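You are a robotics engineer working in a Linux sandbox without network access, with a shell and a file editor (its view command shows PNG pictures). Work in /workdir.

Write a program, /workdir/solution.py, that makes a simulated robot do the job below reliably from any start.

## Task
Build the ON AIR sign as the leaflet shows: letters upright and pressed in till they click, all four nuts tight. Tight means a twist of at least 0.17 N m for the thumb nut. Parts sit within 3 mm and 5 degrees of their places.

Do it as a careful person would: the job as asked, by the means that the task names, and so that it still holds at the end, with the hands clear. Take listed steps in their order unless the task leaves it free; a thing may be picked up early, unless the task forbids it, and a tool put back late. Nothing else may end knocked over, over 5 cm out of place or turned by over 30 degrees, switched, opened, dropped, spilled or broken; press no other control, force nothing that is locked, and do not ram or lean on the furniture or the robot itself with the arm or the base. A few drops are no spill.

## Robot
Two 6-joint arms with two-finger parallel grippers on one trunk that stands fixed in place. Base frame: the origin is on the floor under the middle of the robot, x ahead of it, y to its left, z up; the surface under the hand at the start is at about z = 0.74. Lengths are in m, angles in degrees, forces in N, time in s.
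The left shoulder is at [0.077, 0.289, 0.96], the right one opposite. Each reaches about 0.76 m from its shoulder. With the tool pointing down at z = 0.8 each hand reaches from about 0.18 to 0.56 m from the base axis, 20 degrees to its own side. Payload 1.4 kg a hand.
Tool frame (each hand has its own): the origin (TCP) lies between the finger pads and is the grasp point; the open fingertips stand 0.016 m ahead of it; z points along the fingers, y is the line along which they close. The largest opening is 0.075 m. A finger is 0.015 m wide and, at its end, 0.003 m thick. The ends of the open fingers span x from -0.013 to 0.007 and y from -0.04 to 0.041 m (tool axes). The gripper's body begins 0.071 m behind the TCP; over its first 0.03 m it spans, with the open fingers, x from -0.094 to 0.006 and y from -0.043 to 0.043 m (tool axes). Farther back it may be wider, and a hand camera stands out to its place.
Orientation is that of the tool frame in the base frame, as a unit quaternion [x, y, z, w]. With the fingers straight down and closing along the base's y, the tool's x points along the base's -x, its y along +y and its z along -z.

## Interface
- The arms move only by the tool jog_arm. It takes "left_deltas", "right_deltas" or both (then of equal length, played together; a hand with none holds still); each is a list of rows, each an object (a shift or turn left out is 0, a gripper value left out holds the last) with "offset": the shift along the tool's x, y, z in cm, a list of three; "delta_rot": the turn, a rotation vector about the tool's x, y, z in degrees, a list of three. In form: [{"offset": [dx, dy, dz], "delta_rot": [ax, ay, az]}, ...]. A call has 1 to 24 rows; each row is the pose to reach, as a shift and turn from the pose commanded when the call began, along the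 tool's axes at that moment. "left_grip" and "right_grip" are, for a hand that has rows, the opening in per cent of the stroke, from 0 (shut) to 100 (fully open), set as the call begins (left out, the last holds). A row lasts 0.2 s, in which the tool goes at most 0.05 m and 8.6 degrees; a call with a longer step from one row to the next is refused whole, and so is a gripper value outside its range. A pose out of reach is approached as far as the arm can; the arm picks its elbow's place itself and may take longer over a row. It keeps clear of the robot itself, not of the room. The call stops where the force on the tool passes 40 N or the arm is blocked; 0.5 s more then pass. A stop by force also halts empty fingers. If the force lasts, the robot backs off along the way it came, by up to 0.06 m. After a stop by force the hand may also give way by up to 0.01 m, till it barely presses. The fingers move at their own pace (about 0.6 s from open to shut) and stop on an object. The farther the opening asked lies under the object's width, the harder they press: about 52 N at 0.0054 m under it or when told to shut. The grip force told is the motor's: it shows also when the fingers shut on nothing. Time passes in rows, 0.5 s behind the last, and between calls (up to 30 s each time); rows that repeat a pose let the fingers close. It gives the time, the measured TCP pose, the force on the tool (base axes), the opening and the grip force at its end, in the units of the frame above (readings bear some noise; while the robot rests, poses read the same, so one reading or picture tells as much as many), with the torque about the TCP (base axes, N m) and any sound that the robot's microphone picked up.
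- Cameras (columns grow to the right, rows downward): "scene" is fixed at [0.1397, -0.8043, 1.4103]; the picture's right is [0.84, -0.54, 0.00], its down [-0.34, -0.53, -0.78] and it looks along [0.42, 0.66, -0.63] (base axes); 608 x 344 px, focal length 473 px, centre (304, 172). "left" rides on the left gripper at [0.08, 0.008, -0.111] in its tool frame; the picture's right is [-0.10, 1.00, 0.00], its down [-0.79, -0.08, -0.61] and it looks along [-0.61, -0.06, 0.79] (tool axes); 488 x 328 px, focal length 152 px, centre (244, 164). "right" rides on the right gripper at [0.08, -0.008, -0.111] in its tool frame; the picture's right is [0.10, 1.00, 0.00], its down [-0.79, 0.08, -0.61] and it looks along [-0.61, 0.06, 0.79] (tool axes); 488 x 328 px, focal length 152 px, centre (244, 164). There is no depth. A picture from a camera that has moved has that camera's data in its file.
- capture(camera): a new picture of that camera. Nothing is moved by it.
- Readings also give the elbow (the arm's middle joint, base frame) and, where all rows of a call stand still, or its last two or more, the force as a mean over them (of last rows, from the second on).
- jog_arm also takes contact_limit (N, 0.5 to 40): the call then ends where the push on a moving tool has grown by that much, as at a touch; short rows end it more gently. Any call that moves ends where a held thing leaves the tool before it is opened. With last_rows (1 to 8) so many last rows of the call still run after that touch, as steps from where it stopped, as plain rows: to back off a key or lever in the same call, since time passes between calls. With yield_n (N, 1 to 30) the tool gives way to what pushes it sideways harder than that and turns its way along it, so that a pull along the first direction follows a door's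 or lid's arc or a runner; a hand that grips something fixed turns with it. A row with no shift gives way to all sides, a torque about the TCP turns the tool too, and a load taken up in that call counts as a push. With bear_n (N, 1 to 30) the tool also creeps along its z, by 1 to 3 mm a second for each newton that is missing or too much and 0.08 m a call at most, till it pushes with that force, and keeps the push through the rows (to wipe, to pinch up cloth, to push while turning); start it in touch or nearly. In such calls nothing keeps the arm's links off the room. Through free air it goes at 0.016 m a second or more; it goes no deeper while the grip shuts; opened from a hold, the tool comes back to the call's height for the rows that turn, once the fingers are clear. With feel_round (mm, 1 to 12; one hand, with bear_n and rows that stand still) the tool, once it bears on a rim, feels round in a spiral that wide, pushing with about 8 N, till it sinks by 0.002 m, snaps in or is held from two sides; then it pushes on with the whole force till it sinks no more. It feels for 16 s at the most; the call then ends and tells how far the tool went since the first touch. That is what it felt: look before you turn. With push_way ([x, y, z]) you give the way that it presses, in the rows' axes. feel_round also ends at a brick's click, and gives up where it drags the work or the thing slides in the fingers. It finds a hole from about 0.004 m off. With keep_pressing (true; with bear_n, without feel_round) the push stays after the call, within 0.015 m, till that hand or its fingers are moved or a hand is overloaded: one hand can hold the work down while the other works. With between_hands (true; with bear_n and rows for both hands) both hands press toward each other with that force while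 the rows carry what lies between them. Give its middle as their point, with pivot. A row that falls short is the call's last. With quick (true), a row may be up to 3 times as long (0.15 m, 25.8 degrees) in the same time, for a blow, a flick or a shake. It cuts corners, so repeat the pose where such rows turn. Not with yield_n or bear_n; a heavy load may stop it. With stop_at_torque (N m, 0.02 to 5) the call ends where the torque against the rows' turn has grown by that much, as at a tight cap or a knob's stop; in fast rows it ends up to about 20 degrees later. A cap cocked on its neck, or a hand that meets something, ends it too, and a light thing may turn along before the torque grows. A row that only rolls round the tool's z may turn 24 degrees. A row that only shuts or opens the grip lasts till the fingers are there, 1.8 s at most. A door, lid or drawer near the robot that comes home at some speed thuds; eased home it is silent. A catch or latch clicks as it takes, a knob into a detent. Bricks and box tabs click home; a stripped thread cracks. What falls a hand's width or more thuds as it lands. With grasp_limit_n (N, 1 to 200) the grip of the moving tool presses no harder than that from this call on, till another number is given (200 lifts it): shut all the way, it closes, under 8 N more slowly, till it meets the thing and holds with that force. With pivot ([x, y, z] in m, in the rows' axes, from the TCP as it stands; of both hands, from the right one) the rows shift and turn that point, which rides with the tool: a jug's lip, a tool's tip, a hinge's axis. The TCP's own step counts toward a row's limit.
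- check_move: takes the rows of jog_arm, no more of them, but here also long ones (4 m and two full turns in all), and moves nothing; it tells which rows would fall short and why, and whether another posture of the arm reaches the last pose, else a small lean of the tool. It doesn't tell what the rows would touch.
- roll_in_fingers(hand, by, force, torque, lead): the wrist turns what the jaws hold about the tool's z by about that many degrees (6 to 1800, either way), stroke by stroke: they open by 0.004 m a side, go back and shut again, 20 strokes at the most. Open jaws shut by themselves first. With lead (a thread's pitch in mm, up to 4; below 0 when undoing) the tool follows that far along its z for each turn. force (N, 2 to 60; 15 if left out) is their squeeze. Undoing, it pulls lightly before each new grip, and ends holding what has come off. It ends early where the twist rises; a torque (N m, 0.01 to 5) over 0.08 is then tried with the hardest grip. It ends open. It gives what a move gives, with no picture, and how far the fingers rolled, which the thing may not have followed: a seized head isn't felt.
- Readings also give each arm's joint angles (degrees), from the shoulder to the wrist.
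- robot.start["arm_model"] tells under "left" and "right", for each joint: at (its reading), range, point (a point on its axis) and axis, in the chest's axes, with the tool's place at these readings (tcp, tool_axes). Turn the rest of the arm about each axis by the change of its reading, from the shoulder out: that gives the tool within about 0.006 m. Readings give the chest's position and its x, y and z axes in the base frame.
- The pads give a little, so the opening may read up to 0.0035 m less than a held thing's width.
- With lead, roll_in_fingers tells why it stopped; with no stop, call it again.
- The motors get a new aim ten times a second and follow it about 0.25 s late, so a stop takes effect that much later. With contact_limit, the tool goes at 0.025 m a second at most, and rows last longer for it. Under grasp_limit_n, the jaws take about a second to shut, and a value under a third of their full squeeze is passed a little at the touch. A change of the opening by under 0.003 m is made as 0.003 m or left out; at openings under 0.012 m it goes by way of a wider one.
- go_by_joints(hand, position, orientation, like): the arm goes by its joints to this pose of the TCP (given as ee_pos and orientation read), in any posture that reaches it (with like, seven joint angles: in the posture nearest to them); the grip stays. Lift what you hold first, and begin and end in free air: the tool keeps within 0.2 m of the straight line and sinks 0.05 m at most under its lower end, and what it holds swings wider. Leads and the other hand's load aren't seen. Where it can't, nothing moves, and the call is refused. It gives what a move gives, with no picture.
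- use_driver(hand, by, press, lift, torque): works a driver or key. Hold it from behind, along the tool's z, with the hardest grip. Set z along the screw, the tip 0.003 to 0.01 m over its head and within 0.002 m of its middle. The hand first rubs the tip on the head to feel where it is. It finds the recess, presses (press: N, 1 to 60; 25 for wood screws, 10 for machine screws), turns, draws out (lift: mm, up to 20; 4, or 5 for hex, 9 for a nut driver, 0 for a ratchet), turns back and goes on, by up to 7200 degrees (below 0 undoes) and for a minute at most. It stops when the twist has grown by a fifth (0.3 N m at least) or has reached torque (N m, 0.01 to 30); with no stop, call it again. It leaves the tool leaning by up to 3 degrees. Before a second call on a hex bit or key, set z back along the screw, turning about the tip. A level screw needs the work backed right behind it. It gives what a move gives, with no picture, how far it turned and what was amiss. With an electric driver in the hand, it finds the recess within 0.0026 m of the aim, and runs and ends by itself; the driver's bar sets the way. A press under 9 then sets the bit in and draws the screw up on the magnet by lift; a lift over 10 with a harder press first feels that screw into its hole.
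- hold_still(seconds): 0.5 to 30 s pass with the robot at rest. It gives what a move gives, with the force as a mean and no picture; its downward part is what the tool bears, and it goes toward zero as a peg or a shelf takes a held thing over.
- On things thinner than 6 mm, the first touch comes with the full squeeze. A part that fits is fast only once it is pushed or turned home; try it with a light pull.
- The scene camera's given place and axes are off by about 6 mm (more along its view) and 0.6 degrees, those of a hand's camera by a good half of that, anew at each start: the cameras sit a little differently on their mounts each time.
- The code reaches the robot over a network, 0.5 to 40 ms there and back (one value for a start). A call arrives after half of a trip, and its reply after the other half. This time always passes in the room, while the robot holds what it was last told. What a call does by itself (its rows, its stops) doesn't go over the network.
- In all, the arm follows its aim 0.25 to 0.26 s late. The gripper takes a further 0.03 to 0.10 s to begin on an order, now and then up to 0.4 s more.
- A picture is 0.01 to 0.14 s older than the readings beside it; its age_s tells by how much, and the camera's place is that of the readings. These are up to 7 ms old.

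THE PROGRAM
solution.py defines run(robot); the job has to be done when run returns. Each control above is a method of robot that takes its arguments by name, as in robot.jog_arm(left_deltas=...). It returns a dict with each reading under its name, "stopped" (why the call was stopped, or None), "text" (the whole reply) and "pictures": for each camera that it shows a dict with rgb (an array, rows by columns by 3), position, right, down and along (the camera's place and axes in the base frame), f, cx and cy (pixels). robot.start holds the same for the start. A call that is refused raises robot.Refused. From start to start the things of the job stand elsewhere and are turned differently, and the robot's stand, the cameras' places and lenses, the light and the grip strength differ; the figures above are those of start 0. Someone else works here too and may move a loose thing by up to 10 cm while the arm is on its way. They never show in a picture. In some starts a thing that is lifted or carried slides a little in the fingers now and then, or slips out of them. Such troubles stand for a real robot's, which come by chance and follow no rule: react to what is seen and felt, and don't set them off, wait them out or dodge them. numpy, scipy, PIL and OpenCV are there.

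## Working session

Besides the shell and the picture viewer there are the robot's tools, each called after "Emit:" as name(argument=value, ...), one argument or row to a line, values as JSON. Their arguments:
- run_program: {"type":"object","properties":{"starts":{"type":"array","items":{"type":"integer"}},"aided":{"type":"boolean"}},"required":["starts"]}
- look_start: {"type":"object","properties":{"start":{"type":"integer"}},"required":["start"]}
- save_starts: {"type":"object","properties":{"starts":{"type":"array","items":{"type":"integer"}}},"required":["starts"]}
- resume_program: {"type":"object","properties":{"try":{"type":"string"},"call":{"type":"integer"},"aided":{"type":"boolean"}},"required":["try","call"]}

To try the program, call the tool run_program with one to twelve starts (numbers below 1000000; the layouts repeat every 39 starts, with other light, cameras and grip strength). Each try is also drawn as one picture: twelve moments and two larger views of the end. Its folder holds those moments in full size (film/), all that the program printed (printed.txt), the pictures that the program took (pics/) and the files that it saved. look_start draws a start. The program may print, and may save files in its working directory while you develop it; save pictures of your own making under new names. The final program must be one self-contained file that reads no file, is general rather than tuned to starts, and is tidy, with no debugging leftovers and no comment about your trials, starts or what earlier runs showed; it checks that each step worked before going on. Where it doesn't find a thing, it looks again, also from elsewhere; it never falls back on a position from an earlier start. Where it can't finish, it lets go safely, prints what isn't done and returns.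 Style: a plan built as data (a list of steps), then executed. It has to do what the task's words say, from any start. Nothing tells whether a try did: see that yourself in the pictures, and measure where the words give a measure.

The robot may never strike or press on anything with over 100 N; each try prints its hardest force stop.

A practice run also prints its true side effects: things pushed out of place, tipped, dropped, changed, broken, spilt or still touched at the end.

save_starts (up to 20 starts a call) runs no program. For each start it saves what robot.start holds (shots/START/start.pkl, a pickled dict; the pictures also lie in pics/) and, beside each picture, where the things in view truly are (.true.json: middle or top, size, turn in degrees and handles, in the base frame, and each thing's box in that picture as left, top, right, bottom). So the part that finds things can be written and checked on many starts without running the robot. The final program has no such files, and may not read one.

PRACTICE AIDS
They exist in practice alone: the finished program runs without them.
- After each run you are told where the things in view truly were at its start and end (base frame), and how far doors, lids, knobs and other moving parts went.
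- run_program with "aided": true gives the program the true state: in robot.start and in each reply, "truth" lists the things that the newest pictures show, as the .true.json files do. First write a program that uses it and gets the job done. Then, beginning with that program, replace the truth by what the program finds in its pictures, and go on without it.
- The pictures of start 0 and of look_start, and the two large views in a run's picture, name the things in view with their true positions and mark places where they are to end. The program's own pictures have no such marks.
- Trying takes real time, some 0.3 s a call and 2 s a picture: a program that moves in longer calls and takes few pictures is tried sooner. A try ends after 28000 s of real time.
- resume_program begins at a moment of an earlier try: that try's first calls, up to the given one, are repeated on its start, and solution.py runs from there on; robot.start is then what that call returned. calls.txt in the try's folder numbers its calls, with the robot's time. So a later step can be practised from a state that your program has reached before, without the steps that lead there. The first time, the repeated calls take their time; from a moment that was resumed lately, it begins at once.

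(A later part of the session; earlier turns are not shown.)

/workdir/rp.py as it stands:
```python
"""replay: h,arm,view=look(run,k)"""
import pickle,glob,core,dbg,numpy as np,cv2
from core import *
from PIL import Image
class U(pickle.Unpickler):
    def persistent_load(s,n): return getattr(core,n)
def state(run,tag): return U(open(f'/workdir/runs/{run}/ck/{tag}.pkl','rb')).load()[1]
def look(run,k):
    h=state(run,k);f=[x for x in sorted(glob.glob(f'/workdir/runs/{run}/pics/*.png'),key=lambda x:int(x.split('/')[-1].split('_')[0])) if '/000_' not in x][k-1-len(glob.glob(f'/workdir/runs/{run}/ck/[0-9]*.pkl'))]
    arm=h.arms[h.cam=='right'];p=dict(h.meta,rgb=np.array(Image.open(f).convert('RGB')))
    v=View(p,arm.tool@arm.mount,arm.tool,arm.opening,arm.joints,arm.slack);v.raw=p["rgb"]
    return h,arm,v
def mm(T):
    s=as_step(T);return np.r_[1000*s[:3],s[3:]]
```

```bash
cd /workdir; cat src/g_cover.py src/h_steps.py src/i_nuts.py src/z_plan.py
```

```text
# ---------------------------------------------------------------------------------------------
# The cover: pinched by its top edge, leant on the far studs, let down on a finger, nudged home
# ---------------------------------------------------------------------------------------------

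COVER_BITE = 0.025
COVER_OPENING = 0.036
COVER_ON_STUDS = STUD_TOP + COVER_THICKNESS / 2
COVER_RIM = along(COVER[[1, 3, 7, 5, 1]], 0.02)[0]
HOLES = np.array([(x, y, -COVER_THICKNESS / 2) for x, y in STUDS])
LEANS, TILTS = np.array([0, 4, 8, 12, 16, 20, 25]), np.array([8, 12, 16, 20, 24, 28, 32])


def cover_holds():
    """Tool poses on the cover's top edge that keep the hand's body off it, and how much each strains the pinch."""
    poses, costs = [], []
    for x, slant, flip in itertools.product(np.arange(-0.12, 0.121, 0.02), range(-80, 81, 10), (0, 180)):
        pose = turn(Z, slant) @ turn(X, -90) @ turn(Z, flip)
        pose = shift(x, COVER[0, 1] + COVER_BITE - carry(pose, FINGER_FACE)[:, 1].max()) @ pose
        balls = carry(pose, HAND_BALLS[:, :3])
        if (norm((np.abs(balls) - COVER[-1]).clip(0)) - HAND_BALLS[:, 3]).min() > 0.004 and pose[1, 3] > COVER[0, 1] - 0.002:
            poses.append(pose)
            costs.append((x / 0.04) ** 2 + abs(slant) / 40)
    return np.array(poses), np.array(costs)


def facing(pose):
    """A pose, or its twin, with the y axis pointing away from the robot."""
    return pose @ turn(Z, 180 * (pose[0, 1] < 0))


def tipped_cover(stand, lean):
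    """The cover's pose (or poses) when its stand is tipped toward the robot."""
    return facing(stand) @ shift(y=STAND[0, 1]) @ turn(X, lean) @ shift(y=-STAND[0, 1]) @ COVER_IN_STAND


def leaning_cover(case, tilt):
    """The cover's pose (or poses) with its far holes over the far studs and its near edge raised."""
    far = STUDS[0][1]
    return facing(case) @ shift(0, far, STUD_TOP) @ turn(X, -tilt) @ shift(0, -far, COVER_THICKNESS / 2)


def letting_down(case, hold, tilt, steeper):
    """The tool's poses when, with open jaws, the lower finger has let the cover down flat, has sunk from
    under it, and has been drawn out while turning `steeper`."""
    flat, near = leaning_cover(case, 0), np.array([0, COVER[0, 1], COVER[0, 2]])
    edge = flat @ shift(*near) @ turn(X, -tilt)
    opened = shift(z=(STROKE - COVER_THICKNESS) / 2) @ shift(*-near) @ hold
    tip = shift(z=-0.008) @ edge @ shift(y=COVER_BITE)
    out = shift(*(-(COVER_BITE * np.cos(np.radians(tilt)) + 0.007) * flat[:3, 1])) @ tip @ turn(X, -steeper)
    return edge @ opened, shift(z=-0.008) @ edge @ opened, out @ shift(y=-COVER_BITE) @ opened


def cover_costs(hands, arm, tools, opening):
    return hands.costs(arm, tools, opening, "cover", (0.001, 0.012, 2.2))


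def laying_ways(hands, arm, holds):
    """For each hold, the cost of laying the cover with it, the tilt and how much steeper the hand leaves."""
    case, steepers = hands.bench.case, np.array([0, 12, 24, 36])
    lean = cover_costs(hands, arm, leaning_cover(case, TILTS)[:, None] @ holds, COVER_THICKNESS) + (TILTS[:, None] / 16) ** 3
    costs = np.full((len(TILTS), len(steepers), len(holds)), np.inf)
    for index, tilt in enumerate(TILTS):
        useful = np.isfinite(lean[index])
        if useful.any():
            ways = np.array([letting_down(case, holds[useful], tilt, steeper) for steeper in steepers])
            sunk, out = (cover_costs(hands, arm, tools, STROKE) for tools in (ways[0, 1], ways[:, 2]))
            costs[index][:, useful] = lean[index, useful] + 0.5 * (sunk + out) + steepers[:, None] / 24
    tilt, steeper = np.unravel_index(costs.reshape(-1, len(holds)).argmin(axis=0), costs.shape[:2])
    return costs.min(axis=(0, 1)), TILTS[tilt], steepers[steeper]


def taking_way(hands):
    """The arm that takes the cover, its hold, and how far it has to tip the stand to reach."""
    (holds, hold_costs), ways = cover_holds(), []
    for arm in hands.arms:
        pinched = tipped_cover(hands.bench.stand, LEANS)[:, None] @ holds
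        met = pinched.copy()
        met[..., :3, 3] = place_of(pinched[0])
        take = cover_costs(hands, arm, met, COVER_OPENING) + (LEANS[:, None] / 6) ** 1.5
        take += 0.5 * strain(arm.joints_for(shift(-0.006, 0, 0.025) @ met))
        useful = np.flatnonzero(np.isfinite(take.min(axis=0)))
        if len(useful):
            costs = take.min(axis=0)[useful] + hold_costs[useful] + laying_ways(hands, arm, holds[useful])[0]
            best = useful[costs.argmin()]
            ways.append((costs.min(), arm, holds[best], LEANS[take[:, best].argmin()]))
    cost, *way = min(ways, key=lambda way: way[0], default=[np.inf])
    if not np.isfinite(cost):
        raise Setback("the cover cannot be reached")
    return way


def see_cover(hands, arm, expected):
    """The pose of the cover, over the case or on it, in the case's frame. `expected` is in that frame too."""
    view, other = arm.picture(), hands.other(arm)
    hand = [carry(other.tool, shape) for shape in [on_finger(FINGER, sign, other.opening) for sign in (-1, 1)] + [GRIPPER_BODY]]
    fits = []
    for x, y in itertools.product((0, -0.012, 0.012, -0.024, 0.024), (0, -0.012, 0.012)):
        start = hands.bench.case @ expected @ shift(x, y)
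        fits.append(fit_cover(view, PANE, start, spread(0.008, (5, 2, 3)), hand, (8, 5, 3, 2, 1.5)))
        if fits[0].share() > 0.85:
            break
    fit = max(fits, key=lambda fit: fit.agreed.sum())
    if fit.agreed.sum() < 35 or fit.share() < 0.6:
        raise Setback("the cover is not seen where it should be")
    seen = inverse(view.tool) @ fit.pose
    case = hands.bench.see_case(arm, view, hand, fit.pose)
    return inverse(hands.bench.case if case is None else case) @ view.tool @ seen


def take_cover(hands):
    """Pinches the cover by its top edge and draws it out of its stand."""
    bench = hands.bench
    arm, hold, lean = taking_way(hands)
    pinched = tipped_cover(bench.stand, lean) @ hold
    met = frame(pinched[:3, :3], place_of(tipped_cover(bench.stand, 0) @ hold))
    above = arm.way_up(arm.joints_for(met), met[2, 3] + 0.04)
    hands.travel(arm, above[-1], COVER_OPENING)
    before = bench.stand
    if not bench.see_stand([hands.watch(carry(before @ COVER_IN_STAND, COVER_RIM), [hands.other(arm)]).picture()]):
        raise Setback("the cover is not where it was")
    if flat_gap(before, bench.stand) > 0.008:
        raise Setback("the cover has been moved")
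    hands.rest(hands.other(arm))
    arm.follow(above[::-1])
    arm.follow(arm.line(pinched), opening=0, rest=3, grasp_limit_n=200)
    if not 0.001 < arm.opening < 0.008:
        raise Setback("the cover is not in the fingers")
    arm.load, bench.cover_in_stand = Load("cover", inverse(hold), COVER_THICKNESS), False
    arm.rise(0.035)
    return arm


def lay_cover(hands, arm):
    """Leans the held cover on the far studs, opens the jaws to let it down, and draws the lower finger out."""
    bench, watcher = hands.bench, hands.other(arm)

    def way():
        hold = inverse(arm.load.pose)
        cost, tilt, steeper = (value[0] for value in laying_ways(hands, arm, hold[None]))
        if not np.isfinite(cost):
            raise Setback("the cover cannot be laid so")
        return leaning_cover(bench.case, tilt) @ hold, letting_down(bench.case, hold, tilt, steeper)

    hands.travel(arm, arm.joints_for(shift(z=0.022) @ way()[0]))
    hands.watch(carry(arm.tool @ arm.load.pose, COVER_RIM), [watcher])
    for height, tolerance in ((0.012, 0.004), (0.005, 0.0015)):
        cover = see_cover(hands, watcher, inverse(bench.case) @ arm.tool @ arm.load.pose)
        arm.load.pose = inverse(arm.tool) @ bench.case @ cover
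        leaning, (flat, sunk, out) = way()
        Descent(arm, shift(z=height) @ leaning, carry(arm.load.pose, HOLES)).alight((tolerance, 0.003))
    hands.rest(watcher)
    arm.glide(shift(z=-0.002) @ leaning)
    for share, pose in zip((1 / 3, 2 / 3, 1), between(leaning, flat, 3)):
        arm.glide(pose, opening=COVER_THICKNESS + share * (STROKE - COVER_THICKNESS))
    arm.load, bench.cover = None, shift(z=COVER_ON_STUDS)
    arm.glide(sunk)
    arm.glide(out)
    arm.rise(0.05)


def hole_errors(cover):
    """For a cover's pose in the case's frame, the way from each hole to its seat on a stud."""
    return HOLES * (1, 1, 0) + (0, 0, COVER_SEAT) - carry(cover, HOLES)


def nudge_cover(hands, holes, way, beyond):
    """Pushes the cover's edge with the side of the fingertips, one way along an axis of the case, until
    some of its holes have dropped or gone a little beyond their studs."""
    bench, depth = hands.bench, 0.008
    edge = carry(bench.case @ bench.cover, np.where(way, -way * COVER[-1], HOLES[holes].mean(axis=0) * (0.9, 0.9, -1)))
    ahead = bench.case[:3, :3] @ way
    tips = carry(PRESSES, np.vstack([on_finger(FINGER_BALLS[:, :3], sign, 0) for sign in (-1, 1)]))
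    tools = PRESSES.copy()
    tools[:, :3, 3] += edge - (0, 0, depth) - np.outer(np.where(tips[..., 2] < depth + 0.002, tips @ ahead, -1).max(axis=1) + 0.009, ahead)
    costs = [hands.press_costs(arm, tools) + PRESS_TILTS / 15 for arm in hands.arms]
    arm, tool = hands.cheapest(costs, tools, "the cover's edge cannot be reached")
    hands.travel(arm, hands.hover(arm, tool, 0.03), 0.0)
    watcher = hands.watch(carry(bench.case @ bench.cover, COVER_RIM), [hands.other(arm)])
    arm.glide(tool)
    arm.glide(shift(*(0.004 * ahead)) @ tool)
    per_metre = (arm.joints_for(shift(*(0.01 * ahead)) @ tool) - arm.joints_for(tool)) / 0.01
    for _ in range(16):
        bench.cover = see_cover(hands, watcher, bench.cover)
        errors = hole_errors(bench.cover)[holes].mean(axis=0)
        left = errors @ way + beyond
        if left < 0.0004 or errors[2] > -0.005 or place_of(arm.tool - tool) @ ahead > 0.035:
            break
        arm.send([arm.joints + arm.lead + per_metre * np.clip(0.6 * left, 0.001, 0.005)])
    arm.glide(shift(*(-0.004 * ahead)) @ arm.tool)
    arm.follow(arm.way_up(arm.joints, tool[2, 3] + 0.03))
    bench.cover = see_cover(hands, watcher, bench.cover)
    hands.rest(watcher)


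def seat_cover(hands):
    """Nudges the cover wherever it still lies on a stud, until its holes have dropped over all four."""
    bench = hands.bench
    for arm in hands.arms:
        hands.rest(arm)
    bench.cover = see_cover(hands, hands.watch(carry(bench.case @ bench.cover, COVER_RIM), hands.arms), bench.cover)
    for _ in range(14):
        errors = hole_errors(bench.cover)
        if np.abs(errors).max() < 0.004:
            return
        raised = errors[:, 2] < errors[:, 2].min() + 0.006
        ends = [raised & (side * HOLES[:, 0] > 0) for side in (-1, 1)]
        choices = [(raised, X)] + [(end, Y) for end in ends if end.any()]
        holes, axis = max(choices, key=lambda choice: abs(errors[choice[0], choice[1]].mean()))
        error = errors[holes, axis].mean()
        nudge_cover(hands, holes, np.sign(error) * np.eye(3)[axis], 0.001 * (abs(error) < 0.001))
    raise Setback("the cover does not drop over the studs")


def fit_cover_on_studs(hands):
    """Brings the cover from wherever it is to its seat on the sleeves."""
    if hands.bench.cover_in_stand:
        take_cover(hands)
    for arm in hands.arms:
        if arm.load:
            lay_cover(hands, arm)
    seat_cover(hands)


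# ---------------------------------------------------------------------------------------------
# The steps of the leaflet
# ---------------------------------------------------------------------------------------------

def press_letter(hands, seat):
    """Presses the shut fingertips on the middle of a tile, harder and harder, until it clicks."""
    top = shift(z=TUBE_HEIGHT + TUBE_WIDTH / 2) @ seat
    point = place_of(hands.bench.case @ top)
    costs = [hands.press_costs(arm, shift(*point) @ PRESSES) + PRESS_TILTS / 8 + 20 * norm(point - foot_of(arm.side)) for arm in hands.arms]
    arm, press = hands.cheapest(costs, PRESSES, "the tile cannot be reached")
    hands.travel(arm, hands.hover(arm, shift(*point) @ press, 0.02), 0.0)
    point = place_of(hands.look(arm)[1] @ top)
    Descent(arm, shift(*point) @ press).touch(0.0025)
    start = arm.joints
    for force in range(10, 43, 4):
        if hands.clicked or not arm.send([start + arm.give_under(np.array([0, 0, -force]), point)], rest=2):
            break
    arm.send([start])
    arm.rise(0.03)


def fit_letter(hands, letter):
    """Sets a tile into its pocket and presses it until it clicks."""
    bench, seat = hands.bench, shift(POCKETS[letter], 0, POCKET_FLOOR)
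    if not hands.clicked:
        arm, twin = hands.fetch(letter, seat)
        hands.lower(arm, twin, CASE_TOP - POCKET_FLOOR)
        hands.release(arm)
    if not hands.clicked:
        press_letter(hands, seat)
    if not hands.clicked:
        raise Setback(f"the {letter} has not clicked")
    bench.loose = [part for part in bench.loose if part.kind != letter]
    bench.fitted.append(Part(letter, seat))
    for arm in hands.arms:
        arm.heard_click = False


def fit_sleeve(hands, stud):
    """Slides a sleeve down a stud, unless one is there already."""
    if hands.bench.fitted_at("sleeve", shift(*STUDS[stud])):
        return
    arm, seat = hands.fetch("sleeve", shift(*STUDS[stud], CASE_TOP))
    hands.lower(arm, seat, STUD_TOP - CASE_TOP)
    arm.glide(shift(z=TABLE + CASE_TOP + 0.002 - (arm.tool @ arm.load.pose)[2, 3]) @ arm.tool)
    hands.release(arm)
    if ring_on_stud("sleeve", stud, *hands.look(arm)) is False:
        raise Setback("the sleeve is not on its stud")
    hands.bench.fitted.append(Part("sleeve", seat))


# ---------------------------------------------------------------------------------------------
# The thumb nuts: set on a stud's plain tip, run down stroke by stroke, then twisted tight
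# ---------------------------------------------------------------------------------------------

STROKE_STEP = 7.2
TURNING_OPENING = 2 * RINGS["nut"].radius + 0.012
FREE_TURN = 360 * (THREAD_START - NUT_SEAT) / THREAD_PITCH
RUNNING_GRIP = 20
SNUG, TIGHT = 0.12, 0.28


def turning_way(hands, nut):
    """The arm that can best turn a nut on its stud, and its tool's poses along one stroke in the case's frame."""
    yaws, ways = np.arange(180, -180, -STROKE_STEP), []
    for arm, hold in itertools.product(hands.arms, holds_of("nut")):
        tools = nut.pose @ shift(z=-hold.lift) @ turn(Z, yaws) @ hold.pose
        costs = hands.costs(arm, hands.bench.case @ tools, TURNING_OPENING, nut, (0.002, 0.005, 1))
        for steps in range(4, 21, 2):
            spans = (np.arange(len(yaws))[:, None] + np.arange(steps + 1)) % len(yaws)
            worst = costs[spans].max(axis=1)
            ways.append((worst.min() + len(yaws) / steps + abs(hold.pitch) / 5, arm, tools[spans[worst.argmin()]]))
    cost, *way = min(ways, key=lambda way: way[0])
    if not np.isfinite(cost):
        raise Setback("the nut cannot be turned where it is")
    return way


def turn_stroke(arm, tools, twists, by_feel):
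    """Turns the gripped nut along a stroke, by feel in short steps if it may seat, and notes the twists
    on it. Returns the number of steps that were made."""
    path, made = arm.joints_for(shift(z=-0.0007) @ tools[1:]), 0
    while made < len(path) and (not made or twists[-1] < TIGHT):
        ahead = path[made:made + (len(path) if not by_feel else 2 if max(twists) < SNUG else 1)]
        if not arm.follow(ahead, rest=1 + by_feel):
            raise Setback("the fingers were stopped while turning the nut")
        made += len(ahead)
        twists.append(arm.twist)
    return made


def tighten_nut(hands, nut, free_turn):
    """Turns a nut, after `free_turn` degrees by feel, until it has twice borne the twist that makes it tight."""
    arm, stroke = turning_way(hands, nut)
    hands.travel(arm, hands.hover(arm, hands.bench.case @ stroke[0], 0.025), TURNING_OPENING)
    tools, turned, twists, firm = hands.look(arm)[1] @ stroke, 0.0, [0.0], 0
    arm.glide(tools[0])
    while turned < 1.5 * FREE_TURN:
        if (arm.miss(tools[0]) > 0.003).any() and not Descent(arm, tools[0]).alight((0.002, 0.002)):
            raise Setback("the fingers do not come round the nut")
        by_feel = turned + STROKE_STEP * len(tools) > free_turn or max(twists) > SNUG
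        arm.grip(0, 200 if by_feel else RUNNING_GRIP)
        if abs(arm.opening - 2 * RINGS["nut"].radius) > 0.005:
            hands.bench.fitted.remove(nut)
            raise Setback("there is no nut between the fingers")
        made = turn_stroke(arm, tools, twists, by_feel)
        turned += STROKE_STEP * made
        firm = firm + 1 if twists[-1] >= TIGHT else 0
        arm.grip(TURNING_OPENING)
        if firm == 2:
            return arm.rise(0.03)
        arm.follow(arm.joints_for(tools[made - 1::-1]))
    raise Setback("the nut does not get tight")


def fit_nut(hands, stud):
    """Sets a nut on a stud, unless one is there already, and tightens it."""
    seat = shift(*STUDS[stud], THREAD_START)
    nut, free_turn = hands.bench.fitted_at("nut", seat), 0.0
    if nut is None:
        arm, seat = hands.fetch("nut", seat)
        hands.lower(arm, seat, STUD_TOP - THREAD_START)
        hands.release(arm)
        nut, free_turn = Part("nut", seat), 0.95 * FREE_TURN
        hands.bench.fitted.append(nut)
    tighten_nut(hands, nut, free_turn)


# ---------------------------------------------------------------------------------------------
# The plan, in the order of the leaflet
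# ---------------------------------------------------------------------------------------------

@dataclass(frozen=True)
class Step:
    title: str
    action: object
    arguments: tuple = ()


PLAN = ([Step("find the case and the parts", Hands.survey)] +
        [Step(f"press in the letter {letter}", fit_letter, (letter,)) for letter in POCKETS] +
        [Step(f"put a sleeve on stud {stud + 1}", fit_sleeve, (stud,)) for stud in range(len(STUDS))] +
        [Step("lay the cover over the studs", fit_cover_on_studs)] +
        [Step(f"tighten a nut on stud {stud + 1}", fit_nut, (stud,)) for stud in range(len(STUDS))])
TRIES = 8


def carry_out(hands, step):
    """Tries a step, and after each setback frees the hands and looks round again. Tells whether it was done."""
    for attempt in range(TRIES):
        try:
            if attempt:
                hands.recover()
            step.action(hands, *step.arguments)
            return True
        except (Setback, hands.robot.Refused) as setback:
            print(f"Setback ({step.title}): {setback}")
    return False


def run(robot):
    hands, left = Hands(robot), list(PLAN)
    while left and carry_out(hands, left[0]):
        left.pop(0)
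    try:
        hands.withdraw()
    except (Setback, robot.Refused) as setback:
        print(f"The hands are not back at rest: {setback}")
    print("Not done: " + "; ".join(step.title for step in left) if left else "The sign is built.")
```

```bash
cd /workdir; cat src/b_vision.py | sed -n 1,260p
```

```text
# ---------------------------------------------------------------------------------------------
# Pictures, and fitting the outline of a known thing to them
# ---------------------------------------------------------------------------------------------

class View:
    """A hand camera's picture, white-balanced on the table, and the pose it was taken from."""

    def __init__(self, picture, camera, tool, opening, joints=None, slack=0.0):
        self.camera, self.tool, self.opening, self.joints, self.slack = camera, tool, opening, joints, slack
        self.focus = picture["f"]
        self.centre = np.array([picture["cx"], picture["cy"]]) - 0.5
        raw = np.asarray(picture["rgb"], np.float32)
        self.height, self.width = raw.shape[:2]
        self.gripper = np.zeros(raw.shape[:2], np.uint8)
        for shape in [on_finger(FINGER, sign, opening) for sign in (-1, 1)] + [GRIPPER_BODY]:
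            self.blot(self.gripper, carry(tool, shape))
        self.rgb = raw / self.table_colour(raw)
        self.grey = self.rgb.mean(axis=2)

    def table_colour(self, raw):
        grid = np.mgrid[0.2:0.72:0.01, -0.6:0.6:0.01, TABLE:TABLE + 0.001].reshape(3, -1).T
        pixels = self.project(grid)
        pixels = pixels[self.sees(pixels, self.gripper)]
        colours = self.sample(raw, pixels) if len(pixels) > 30 else raw[::4, ::4].reshape(-1, 3)
        low, high = np.percentile(colours.min(axis=1), (60, 90))
        bright = (colours.min(axis=1) >= low) & (colours.min(axis=1) <= high)
        return np.maximum(np.median(colours[bright], axis=0), 40).astype(np.float32)

    def project(self, points):
        local = (np.asarray(points) - place_of(self.camera)) @ self.camera[:3, :3]
        depth = local[..., 2:]
        pixels = np.clip(local[..., :2] / np.maximum(depth, 1e-4) * self.focus, -1e4, 1e4) + self.centre
        return np.where(depth > 0.01, pixels, -1e4)

    def on_plane(self, pixel, z):
        ray = self.camera[:3, :3] @ np.append((pixel - self.centre) / self.focus, 1)
        return place_of(self.camera) + ray * (z - self.camera[2, 3]) / ray[2]

    def window(self, points):
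        """The pixels of a box round some points, and their lines of sight."""
        outer = self.project(points).clip(-50, (self.width + 50, self.height + 50))
        pixels = np.stack(np.meshgrid(*(np.arange(int(a) - 1, int(b) + 3) for a, b in zip(outer.min(axis=0), outer.max(axis=0)))), axis=-1)
        rays = np.dstack([(pixels - self.centre) / self.focus, np.ones(pixels.shape[:2])]) @ self.camera[:3, :3].T
        return pixels, rays / norm(rays)[..., None]

    def sees(self, pixels, hidden, border=2):
        column, row = np.moveaxis(np.rint(pixels).astype(int), -1, 0)
        inside = (column >= border) & (column < self.width - border) & (row >= border) & (row < self.height - border)
        return inside & (hidden[row.clip(0, self.height - 1), column.clip(0, self.width - 1)] == 0)

    def sharpness(self, point):
        """Pixels per millimetre on a level surface at a point, in the worse direction."""
        pixels = self.project(point + np.array([(0, 0, 0), (1e-3, 0, 0), (0, 1e-3, 0)]))
        return np.linalg.svd(pixels[1:] - pixels[0], compute_uv=False)[1]

    def blot(self, mask, corners, border=2):
        """Marks a convex thing in a mask."""
        pixels = self.project(corners)
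        if pixels.min() > -5e3:
            hull = cv2.convexHull(np.rint(pixels).astype(np.int32))
            cv2.fillConvexPoly(mask, hull, 1)
            cv2.polylines(mask, [hull], True, 1, 2 * border + 1)

    def hiding(self, shapes):
        """The mask of what the gripper and these convex things hide."""
        mask = self.gripper.copy()
        for corners in shapes:
            self.blot(mask, corners)
        return mask

    @staticmethod
    def sample(image, pixels):
        flat = pixels.reshape(-1, 2).astype(np.float32)
        rows = np.resize(flat, (len(flat) // 1024 + 1, 1024, 2))
        values = cv2.remap(image, rows, None, cv2.INTER_CUBIC, borderMode=cv2.BORDER_REPLICATE)
        return values.reshape((-1,) + image.shape[2:])[:len(flat)].reshape(pixels.shape[:-1] + image.shape[2:])

    def colour(self, rgb):
        """How strongly each pixel shows a colour; greys give zero."""
        direction = np.array(rgb, np.float32) - np.mean(rgb, dtype=np.float32)
        return self.rgb @ (direction / (direction @ direction))

    def tint(self):
        """The pale blue-green cast that the cover gives to what lies behind it."""
        red, green, blue = np.moveaxis(self.rgb, -1, 0)
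        return (green - red) / (green + red + 0.2) * 10 * (np.abs(blue - green) < 0.1)


@dataclass
class Marks:
    """Points on lines of a thing, in its own frame. A line of no width is an edge that is bright on
    the right of its direction; one with a width is a bright stripe, flat or round like a tube."""
    points: np.ndarray
    directions: np.ndarray
    image: np.ndarray
    hidden: np.ndarray
    width: float = 0.0
    contrast: float = 0.15
    noise: float = 0.5
    round: bool = False


def outline(view, pose, corners, image, hidden, spacing, **options):
    """Marks round the silhouette of a convex thing that is brighter than what lies behind it."""
    order = cv2.convexHull(view.project(carry(pose, corners)).astype(np.float32), returnPoints=False).ravel()
    return Marks(*along(corners[np.append(order, order[0])], spacing), image, hidden, **options)


def letter_marks(view, letter, hidden, offset=(0, 0, 0), contrast=0.15):
    """Marks along a letter's tubes, clear of where they meet."""
    lines = [along(line, 0.003) for line in STROKES[letter]]
    points, directions = (np.vstack(part) for part in zip(*lines))
    offsets = points[None] - points[:, None]
    across = norm(np.cross(offsets, directions[:, None]))
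    alone = ~((norm(offsets) < 1.4 * TUBE_WIDTH) & (across > 0.5 * TUBE_WIDTH)).any(axis=1)
    return Marks(points[alone] + offset, directions[alone], view.colour(LETTER_COLOURS[letter]), hidden,
                 TUBE_WIDTH, contrast, round=True)


def measure(view, pose, marks, reach):
    """Looks across each mark for its line. Returns the marks' points that are in view, their normals
    in the picture, where along the normal the line lies, and whether one was there."""
    points = carry(pose, marks.points)
    directions = marks.directions @ pose[:3, :3].T
    pixels = view.project(points)
    tangents = view.project(points + 1e-3 * directions) - pixels
    tangents /= norm(tangents)[:, None] + 1e-9
    normals = tangents[:, ::-1] * (-1, 1)
    sideways = np.cross(directions, place_of(view.camera) - points if marks.round else pose[:3, 2])
    sideways *= marks.width / 2 / (norm(sideways)[:, None] + 1e-9)
    half = np.abs(((view.project(points + sideways) - pixels) * normals).sum(axis=1))
    keep = np.ones(len(points), bool)
    for sign in (-1, 0, 1):
        keep &= view.sees(pixels + sign * normals * (half + 1)[:, None], marks.hidden)
    pixels, tangents, normals, half = pixels[keep], tangents[keep], normals[keep], half[keep]
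    steps = np.arange(-2 * reach - 1, 2 * reach + 2) / 2

    def slope(offset):
        distances = (steps + offset[:, None])[..., None, None] * normals[:, None, None]
        strip = pixels[:, None, None] + distances + np.array([-0.7, 0, 0.7])[:, None] * tangents[:, None, None]
        return sum(weight * view.sample(marks.image, strip + gap * normals[:, None, None]).mean(axis=2)
                   for gap, weight in ((-1.3, -0.5), (-0.6, -0.5), (0.6, 0.5), (1.3, 0.5)))

    if not keep.any():
        return marks.points[keep], normals, np.zeros(0), np.zeros(0, bool)
    half = np.maximum(half, 0.9) if marks.width else half
    response = (slope(-half) - slope(half)) / 2 if marks.width else slope(half)
    best = (response * np.exp(-0.5 * (steps / (1.2 * reach)) ** 2))[:, 1:-1].argmax(axis=1) + 1
    rows = np.arange(len(best))
    for _ in range(2):
        best = (best + np.argmax([response[rows, best + k] for k in (-1, 0, 1)], axis=0) - 1).clip(1, len(steps) - 2)
    before, peak, after = (response[rows, best + k] for k in (-1, 0, 1))
    offset = steps[best] + 0.25 * (after - before) / np.maximum(2 * peak - before - after, 1e-6)
    found = (peak > marks.contrast) & (peak >= before) & (peak >= after)
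    return marks.points[keep], normals, (pixels * normals).sum(axis=1) + np.where(found, offset, 0), found


@dataclass
class Fit:
    """A fitted pose, what the picture tells of it (in its own axes), and per group of marks how many
    were in view and how many of those agree."""
    pose: np.ndarray
    information: np.ndarray
    seen: np.ndarray
    agreed: np.ndarray

    def share(self, groups=slice(None)):
        return self.agreed[groups].sum() / max(self.seen[groups].sum(), 1)


def spread(shift_sigma, turn_sigma):
    """The covariance of a pose from standard deviations along and about its axes."""
    return np.diag(np.r_[np.broadcast_to(shift_sigma, 3), np.broadcast_to(turn_sigma, 3)] ** 2.0)


def fit_pose(view, marks_at, start, covariance, reaches=(4, 2, 1.5)):
    """Moves a thing from its expected pose until its marks lie on the lines in the picture."""
    pose, prior = start, inverse(covariance)
    probes = np.array([1e-5] * 3 + [1e-2] * 3)
    for reach in reaches:
        groups = marks_at(pose, reach)
        measured = [measure(view, pose, marks, reach) for marks in groups]
        points, normals, targets, found = (np.concatenate(part) for part in zip(*measured))
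        group = np.repeat(np.arange(len(groups)), [len(part[0]) for part in measured])
        noise = np.array([marks.noise for marks in groups])[group]

        def errors(at):
            return targets - (view.project(carry(at, points)) * normals).sum(axis=1)

        for scale in (reach, reach / 2, reach / 4, reach / 4):
            error = errors(pose)
            slopes = np.array([error - errors(pose @ small_motion(step)) for step in np.diag(probes)]).T / probes
            weights = found / noise ** 2 / (1 + (error / max(scale, 0.4)) ** 2) ** 2
            information = slopes.T @ (slopes * weights[:, None])
            pull = slopes.T @ (weights * error) - prior @ as_step(inverse(start) @ pose)
            pose = pose @ small_motion(np.linalg.solve(information + prior, pull))
    agreed = found & (np.abs(errors(pose)) < 0.8)
    return Fit(pose, information, np.bincount(group, minlength=len(groups)),
               np.bincount(group[agreed], minlength=len(groups)))


def fit_fingers(view, covariance):
    """Where the fingers truly are, as seen by their own camera."""
    nothing = np.zeros_like(view.gripper)
    marks = []
    for sign in (-1, 1):
        for line, way in ((FINGER_FRONT, -sign), (FINGER_BACK, sign)):
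            marks.append(Marks(*along(on_finger(line, sign, view.opening)[::way], 0.003), view.grey, nothing))
    return fit_pose(view, lambda pose, reach: marks, view.tool, covariance, (8, 4, 2, 1.5))


def fit_tile(view, letter, start, covariance, hidden, blurs=(1.5, 0.7, 0, 0, 0)):
    """Moves a tile until its letter, drawn as round tubes, best explains the picture's colour. Returns
    its pose, or None where the picture does not show that letter."""
    pixels, rays = view.window(carry(start, TILE * (1.2, 1.2, 1.5)))
    beads = np.vstack([along(line, 0.0008)[0] for line in STROKES[letter]] + STROKES[letter])
    seen, colour = view.sees(pixels, hidden), view.sample(view.colour(LETTER_COLOURS[letter]), pixels)
    pose, prior, probes = start, inverse(covariance), np.array([1e-4] * 3 + [0.2] * 3)
    pixel = norm(place_of(start - view.camera)) * np.sqrt(norm(np.cross(rays[0, 1] - rays[0, 0], rays[1, 0] - rays[0, 0])))

    def gaps_at(at):
        offsets = carry(at, beads) - place_of(view.camera)
        return np.sqrt((norm(offsets) ** 2 - (rays @ offsets.T) ** 2).min(axis=-1).clip(0))

    def drawn(gaps, blur):
        return cv2.GaussianBlur(np.clip((TUBE_WIDTH / 2 - gaps) / pixel + 0.5, 0, 1), (0, 0), np.hypot(blur, 0.8))

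    for blur in blurs:
        gaps = gaps_at(pose)
        tubes, use = drawn(gaps, blur), seen & (gaps < TUBE_WIDTH + (1 + blur) * pixel)
        if tubes[use].sum() < max(0.5 * tubes.sum(), 8):
            return None
        shown = (cv2.GaussianBlur(colour, (0, 0), blur) if blur else colour)[use]
        shading = tubes[..., None] * (pixels - np.average(pixels[use], axis=0, weights=tubes[use]))
        layers = np.dstack([tubes, shading, drawn(gaps - 0.3 * pixel, blur) - tubes, drawn(gaps, blur + 0.5) - tubes, seen])[use]
        shares = np.linalg.lstsq(layers, shown, rcond=None)[0]
        error = shown - layers @ shares
        slopes = shares[0] * np.array([(drawn(gaps_at(pose @ small_motion(step)), blur) - tubes)[use] for step in np.diag(probes)]).T / probes
        slopes -= layers @ np.linalg.lstsq(layers, slopes, rcond=None)[0]
        weighted = slopes.T / (error ** 2 + 2 * error.var() + 1e-4) / 3
        pull = weighted @ error - prior @ as_step(inverse(start) @ pose)
        pose = pose @ small_motion(np.linalg.solve(weighted @ slopes + prior, pull))
    return pose if shares[0] > 0.25 and error.var() < 0.16 * shown.var() else None


@dataclass
class Painting:
    """A ring's fitted pose, the colours of its bore, top and wall and of the ground round it, how much
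    that ground varies, and the share of the contrast that is left unexplained."""
    pose: np.ndarray
    bore: np.ndarray
    top: np.ndarray
    wall: np.ndarray
    ground: np.ndarray
    clutter: float
    unexplained: float
```

```bash
cd /workdir; cat src/b_vision.py | sed -n 260,501p; cat z35.py
```

```text
def fit_ring(view, kind, start, sigma, hidden, margin=0.005):
    """Shifts a ring until a few shaded colours best explain the pixels within `margin` of it. `sigma` is
    how far it may be off along its own axes. Returns None where it is hidden."""
    ring, offset = RINGS[kind], np.zeros(3)
    if not view.sees(view.project(carry(start, (0, 0, ring.height))), hidden):
        return None
    pixels, rays = view.window(carry(start, np.vstack([circle(ring.radius + 0.009, z, 8) for z in (0, ring.height)])))
    eye, rays = carry(inverse(start), place_of(view.camera)), rays @ start[:3, :3]
    visible, picture = view.sees(pixels, hidden), view.sample(view.rgb, pixels)

    def within(radius, distance):
        return special.ndtr((radius - distance) / (0.8 * np.hypot(*np.gradient(distance)) + 1e-9))

    def layers_at(at):
        top, foot = ((eye - at)[:2] + rays[..., :2] * (z - (eye - at)[2]) / rays[..., 2:] for z in (ring.height, ring.waist))
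        down = foot - top
        nearest = norm(top + down * np.clip(-(top * down).sum(-1) / ((down ** 2).sum(-1) + 1e-12), 0, 1)[..., None])
        bore, face, body = within(ring.bore, norm(top)), within(ring.radius, norm(top)), within(ring.radius, nearest)
        near = within(ring.radius + margin, nearest if margin > 0 else norm(top)) > 0.3
        return np.dstack([bore, face - bore, (body - face).clip(0), 1 - body]), near, (top + foot) / 2 / ring.radius

    def shaded(layers, spots, sectors):
        return np.hstack([layers, 0.5 * spots * layers[:, 1:2], sectors * layers[:, 3:]])

    def best_colours(layers, rgb):
        return np.linalg.solve(layers.T @ layers + 0.1 * np.eye(layers.shape[1]), layers.T @ rgb)

    for _ in range(6):
        layers, near, spots = layers_at(offset)
        use = near & visible
        if use.sum() < max(0.4 * near.sum(), 12):
            return None
        mean, spots = picture[use].mean(axis=0), spots[use]
        sectors = special.softmax(spots / norm(spots)[:, None] @ circle(12, 0, 10)[:, :2].T, axis=1) - 0.1
        rgb, layers = picture[use] - mean, shaded(layers[use], spots, sectors)
        colours = best_colours(layers, rgb)
        error = (rgb - layers @ colours).ravel()
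        slopes = np.array([((shaded(layers_at(offset + step)[0][use], spots, sectors) - layers) @ colours).ravel()
                           for step in 1e-4 * np.eye(3)]) / 1e-4
        weighted = slopes / (error ** 2 + 2 * error.var() + 1e-4) / 3
        prior = 1 / np.broadcast_to(sigma, 3) ** 2
        offset = offset + np.linalg.solve(weighted @ slopes.T + np.diag(prior), weighted @ error - prior * offset)
    contrast = rgb - sectors @ best_colours(sectors, rgb)
    return Painting(start @ shift(*offset), *(mean + colours[:4]), colours[6:].std(), error.var() / contrast.var())


def is_ring(kind, painting, expected=False):
    """Whether a painting shows a ring of this kind. Less will do where one is expected, and the floor
    may show beside one that stands near the table's edge."""
    if painting is None or painting.ground.mean() < 0.3 or saturation_of(painting.ground) > 0.17 + 0.1 * expected:
        return False
    top, clutter = painting.top, painting.clutter * (painting.pose[0, 3] > TABLE_EDGE + 0.05)
    doubt = painting.unexplained + (-0.15 if expected else clutter)
    if kind == "nut":
        vivid = np.ptp(top) > 0.16 and saturation_of(top) > 0.1 + 2 * saturation_of(painting.ground) * (not expected)
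        glaring = top.min() > 0.95 and top[:2].min() > top[2] + 0.08
        return doubt < 0.55 and (vivid and 32 < hue_of(top) < 80 or glaring)
    pale = top.mean() > 0.25 and saturation_of(top) < 0.33 + 0.1 * expected and saturation_of(painting.wall) < 0.3
    return pale and doubt - clutter < 0.27 and doubt + 0.5 * max(painting.bore.mean() / top.mean(), 0.1) < 0.55


def ring_on_stud(kind, stud, view, case):
    """Whether a stud carries a ring, judged where its top would stand out from the case; None if the
    view does not tell."""
    height, image = (COVER_SEAT, view.grey) if kind == "sleeve" else (NUT_SEAT + 0.013, view.colour(BRASS))
    top, ground = (carry(shift(*STUDS[stud]), circle(*ring)) for ring in ((0.0065, height), (0.014, CASE_TOP)))
    eye = carry(inverse(case), place_of(view.camera))
    behind = eye + (top - eye) * (CASE_TOP - eye[2]) / (height - eye[2])
    top = top[(np.abs(behind[:, :2]) < CASE[-1, :2] - 0.001).all(axis=1) | (kind == "nut")]
    top, ground = (pixels[view.sees(pixels, view.gripper)] for pixels in (view.project(carry(case, ring)) for ring in (top, ground)))
    if min(len(top), len(ground)) < 8 or view.sharpness(carry(case, (*STUDS[stud], height))) < 0.33:
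        return None
    return bool(np.percentile(view.sample(image, top), 30) - np.percentile(view.sample(image, ground), 30) > 0.15)


def fit_case(view, start, covariance, letters, others, reaches, covered=False):
    """The first group of marks is the case's outline. One for each pocket follows: its gold pads, or
    its tile if it is among `letters`. `others` are the corners of things that may hide them."""
    darkness, gold, hidden = -view.grey, view.rgb[..., 0].copy(), view.hiding(others)
    crossing = np.repeat(np.eye(3)[:2], len(PADS), axis=0)
    tubes = {letter: letter_marks(view, letter, hidden, (POCKETS[letter], 0, POCKET_FLOOR), 0.06 if covered else 0.15)
             for letter in letters}

    def marks_at(pose, reach):
        tiles = [carry(pose @ shift(POCKETS[letter], 0, POCKET_FLOOR), TILE) for letter in letters]
        behind = view.hiding(others + tiles)
        marks = [outline(view, pose, CASE, darkness, behind, 0.008, contrast=0.2, noise=0.7)]
        for letter, x in POCKETS.items() if reach <= 4 else ():
            pads = Marks(np.tile(PADS + (x, 0, 0), (2, 1)), crossing, gold, behind, PAD_WIDTH, noise=0.15)
            marks.append(tubes.get(letter, pads))
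        return marks

    return fit_pose(view, marks_at, start, covariance, reaches)


class Plan:
    """A view redrawn from above on a level plane; rows run along x and columns along y."""

    def __init__(self, view, z, cell, low=(0.12, -0.72), high=(0.88, 0.72)):
        self.view, self.z, self.cell, self.low = view, z, cell, np.array(low)
        x, y = np.meshgrid(*(np.arange(a, b, cell, np.float32) for a, b in zip(low, high)), indexing="ij")
        self.pixels = view.project(np.stack([x, y, np.full_like(x, z)], axis=-1)).astype(np.float32)
        self.seen = view.sees(self.pixels, view.gripper)

    def draw(self, image):
        return cv2.remap(image, self.pixels, None, cv2.INTER_LINEAR, borderMode=cv2.BORDER_REPLICATE)

    def pose(self, index, yaw=0.0):
        """The pose on the table under a cell."""
        return shift(*(self.low + self.cell * np.array(index)), TABLE) @ turn(Z, yaw)


def stencil(reach, cell, yaw=0.0):
    """The cells of a square round a thing's middle, as x and y in the thing's turned frame."""
    steps = np.arange(-round(reach / cell), round(reach / cell) + 1) * cell
    x, y = np.meshgrid(steps, steps, indexing="ij")
    c, s = np.cos(np.radians(yaw)), np.sin(np.radians(yaw))
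    return c * x + s * y, c * y - s * x


def mean_under(image, mask):
    """The mean of an image under a mask, for every place of the mask."""
    return cv2.filter2D(image, -1, (mask / mask.sum()).astype(np.float32), borderType=cv2.BORDER_CONSTANT)


def find_case(view, doubt, letters=""):
    """Searches a picture for the case, a dark oblong with bright table round it. `doubt` is how far
    the camera's pose may be off, as a share of its worst."""
    plan = Plan(view, TABLE + CASE_TOP / 2, 0.006)
    dark = (np.clip((0.55 - plan.draw(view.grey)) / 0.15, -1, 1) * plan.seen).astype(np.float32)
    guesses = []
    for yaw, scale in itertools.product(range(0, 180, 5), (1 - 0.12 * doubt, 1, 1 + 0.12 * doubt)):
        x, y = stencil(0.24, plan.cell, yaw)
        outside = np.maximum(np.abs(x) - CASE[-1, 0] * scale, np.abs(y) - CASE[-1, 1] * scale)
        score = mean_under(dark, outside < 0) - mean_under(dark, (outside > 0.006) & (outside < 0.03))
        index = np.unravel_index(score.argmax(), score.shape)
        guesses.append((score.max(), plan.pose(index, yaw)))
    pose = max(guesses, key=lambda guess: guess[0])[1]
    covariance = spread((0.02, 0.02, 0.001 + 0.03 * doubt), (0.3 + 4 * doubt, 0.3 + 4 * doubt, 5))
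    fits = [fit_case(view, pose @ turn(Z, flip), covariance, letters, [], (12, 8, 5, 3, 2, 1.5)) for flip in (0, 180)]
    worse, better = sorted(fits, key=lambda fit: fit.agreed[1:].sum())
    return better if better.agreed[1:].sum() >= max(14, worse.agreed[1:].sum() + 6) and better.share() > 0.6 else None


def hue_of(rgb):
    red, green, blue = np.moveaxis(np.asarray(rgb), -1, 0)
    return np.degrees(np.arctan2(np.sqrt(3) * (green - blue), 2 * red - green - blue))


def saturation_of(rgb):
    return np.ptp(rgb) / max(np.max(rgb), 0.05)


def peaks(score, least, spacing, most):
    """The cells of the highest local maxima."""
    top = (score > least) & (score >= cv2.dilate(score, np.ones((2 * spacing + 1,) * 2, np.uint8)))
    return np.argwhere(top)[np.argsort(-score[top])[:most]]


@functools.lru_cache(None)
def letter_stencil(letter, cell, yaw):
    x, y = stencil(0.024, cell, yaw)
    strokes = np.vstack([along(line, 0.001)[0] for line in STROKES[letter]])
    gap = np.hypot(x[..., None] - strokes[:, 0], y[..., None] - strokes[:, 1]).min(axis=-1)
    return np.exp(-0.5 * (gap / (0.55 * TUBE_WIDTH)) ** 2).astype(np.float32)


def find_tiles(view, letters, hidden, astray=False):
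    """The tiles of these letters clear of `hidden`, as (letter, pose) pairs: those that lie flat on the
    table, or those astray, which may lie higher and aslant."""
    level, covariance = (0.015, spread(0.015, 12)) if astray else (0.0, spread((0.004, 0.004, 0.001), (0.3, 0.3, 8)))
    plan, found = Plan(view, TABLE + level + TUBE_HEIGHT, 0.002), []
    rgb, disc = plan.draw(view.rgb), np.hypot(*stencil(0.024, plan.cell)) < 0.024
    hue, vivid = hue_of(rgb), view.sees(plan.pixels, hidden) & (np.ptp(rgb, axis=2) > 0.16)
    dark = mean_under((rgb.min(axis=2) < 0.42).astype(np.float32), disc)
    for letter in letters:
        own = vivid & (np.abs(wrapped(hue - hue_of(LETTER_COLOURS[letter]))) < (40 if letter in "IR" else 16))
        share = cv2.GaussianBlur(mean_under(own.astype(np.float32), disc), (0, 0), 2)
        around = mean_under(own.astype(np.float32), np.abs(np.hypot(*stencil(0.05, plan.cell)) - 0.042) < 0.007)
        colour = np.pad(plan.draw(view.colour(LETTER_COLOURS[letter])), 20)
        for row, column in peaks((share - 2 * around) * (dark > 0.25), 0.08, 12, 4):
            matches = np.array([cv2.matchTemplate(colour[row + 3:row + 38, column + 3:column + 38],
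                                                  letter_stencil(letter, plan.cell, yaw), cv2.TM_CCOEFF_NORMED)
                                for yaw in range(0, 360, 10)])
            turns, down, across = np.unravel_index(matches.argmax(), matches.shape)
            guess = shift(z=level) @ plan.pose((row + down - 5, column + across - 5), 10 * turns)
            pose = fit_tile(view, letter, guess, covariance, hidden) if matches.max() > 0.5 and view.sharpness(place_of(guess)) > 0.22 else None
            if pose is not None:
                found.append((letter, pose))
                break
    return found


def find_rings(view, kind, hidden, expected=()):
    """The rings of a kind that stand on the table clear of `hidden`, as (kind, pose) pairs. `expected` are
    the poses at which some were last seen."""
    ring, found = RINGS[kind], []
    plan = Plan(view, TABLE + ring.height, 0.0015, (TABLE_EDGE - 0.02, -0.68), (0.86, 0.68))
    radius = np.hypot(*stencil(0.024, plan.cell))
    bright = mean_under((plan.draw(view.rgb).min(axis=2) > 0.4) + np.float32(0.5) * ~plan.seen, radius > 0.016)
    clear, light, near = view.sees(plan.pixels, hidden), plan.draw(view.grey), np.hypot(*stencil(0.009, plan.cell))
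    sectors = [(near > 0.005) & (near < 0.009) & (stencil(0.009, plan.cell, yaw)[0] > 0.005) for yaw in range(0, 360, 60)]
    bored = np.min([mean_under(light, sector) for sector in sectors], axis=0) - mean_under(light, near < 0.002)
    if kind == "nut":
        brass = plan.draw(view.colour(BRASS)).clip(0, 0.5)
        brassy = mean_under(brass, (radius > ring.bore) & (radius < ring.radius)) - mean_under(brass, radius > 0.018)
        spots = np.vstack([peaks(bored * clear * (brassy > 0.05), 0.05, 8, 10), peaks(brassy * clear, 0.1, 8, 20)])
    else:
        spots = peaks(bored * clear, 0.03, 8, 30)
    guesses = [(plan.pose(index), False) for index in spots if bright[tuple(index)] > 0.25] + [(pose, True) for pose in expected]
    for pose, known in guesses:
        rim = view.project(carry(pose, circle(ring.radius + 0.003, ring.height, 8)))
        fresh = all(flat_gap(pose, other) > 1.5 * ring.radius for _, other in found)
        if fresh and view.sharpness(place_of(pose)) > (0.4 if known else 0.22) and view.sees(rim, 0 * hidden).all():
            painting = fit_ring(view, kind, pose, (0.003, 0.003, 1e-5), hidden)
            if is_ring(kind, painting, known) and all(flat_gap(painting.pose, other) > 1.5 * ring.radius for _, other in found):
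                found.append((kind, painting.pose))
    return found


def fit_cover(view, corners, start, covariance, others, reaches):
    """Fits the cover by its outline against the table, or by its pane against its white border."""
    shade, hidden = -view.rgb[..., 0], view.hiding(others)
    return fit_pose(view, lambda pose, reach: [outline(view, pose, corners, shade, hidden, 0.008, contrast=0.07)],
                    start, covariance, reaches)


def find_stand(views):
    """The pose of the stand, from where the views agree on an upright sheet of the cover's tint."""
    layers = []
    for height in (0.025, 0.05, 0.075, 0.1, 0.135):
        plans = [Plan(view, TABLE + height, 0.005) for view in views]
        votes = sum(np.clip(plan.draw(plan.view.tint()) / 0.4, 0, 1) * plan.seen for plan in plans)
        layers.append((votes / (sum(plan.seen for plan in plans) + 0.5)).astype(np.float32))
    sheet, guesses = np.mean(layers[:-1], axis=0) + np.min(layers[:-1], axis=0) - layers[-1], []
    for yaw in range(0, 180, 3):
        x, y = np.abs(stencil(0.22, plans[0].cell, yaw))
        score = mean_under(sheet, (y < 0.004) & (x < 0.18)) - 0.4 * mean_under(sheet, (y < 0.004) & (np.abs(x - 0.2) < 0.02))
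        guesses.append((score.max(), plans[0].pose(np.unravel_index(score.argmax(), score.shape), yaw)))
    score, pose = max(guesses, key=lambda guess: guess[0])
    return pose if score > 0.35 else None
from rp import *
from lay import layout
import sys,os
np.set_printoptions(precision=3,suppress=True,linewidth=200)
def survey(run):
    h1=state(run,'s1');n=pickle.Unpickler
    V=[]
    for k in range(1,20):
        h,arm,v=look(run,k)
        if h.step: break
        a=h1.arms[h.arms.index(arm)];T=a.true_pose(v.joints,slack=v.slack);V.append(View(dict(h.meta,rgb=v.raw),T@a.mount,T,v.opening,v.joints,v.slack))
    return h1,V
def warp(V,x,lean,yaw,cell=0.004):
    y,u=np.meshgrid(np.arange(-.5,.5,cell),np.arange(0.16,-0.0,-cell))
    P=carry(shift(x,0,TABLE)@turn(Z,yaw)@turn(Y,lean),np.stack([0*y,y,u],-1));L=[];M=[]
    for v in V:
        px=v.project(P).astype(np.float32);m=v.sees(px,v.gripper);g=cv2.remap(v.grey,px,None,cv2.INTER_LINEAR)
        d=np.clip(cv2.GaussianBlur(g,(0,0),1.2)-cv2.GaussianBlur(g,(0,0),4),-.1,.1);L.append(d*m);M.append(m)
    return np.array(L),np.array(M)
def score(V,*a):
    L,M=warp(V,*a);n=M.sum(0);return ((L.sum(0)**2-(L**2).sum(0))/np.maximum(n,1)).mean()*1e4
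if __name__=='__main__':
  from scipy.optimize import minimize
  for run in sys.argv[1:]:
    h,V=survey(run);xs=np.arange(.55,.95,.008);s=[score(V,x,30,0) for x in xs];x0=xs[np.argmax(s)]
    r=minimize(lambda p:-score(V,p[0]/100,p[1],p[2]),[100*x0,30,0],method='Nelder-Mead',options=dict(initial_simplex=np.array([100*x0,30,0])+np.vstack([np.zeros(3),np.diag([1,5,3])]),maxfev=70))
    T=layout(int(run.split('start')[1])%39);c=T['sign case'][0]['centre'];far=max((t['centre'][0],n,t['centre'][1]) for n in T for t in T[n])
    print(run,'x0 %.3f s %.2f med %.2f'%(x0,max(s),np.median(s)),r.x,'%.2f'%-r.fun,'depth %.3f'%h.bench.depth,'true far',far,'off %.3f'%(h.bench.case[0,3]-c[0]),flush=True)
```

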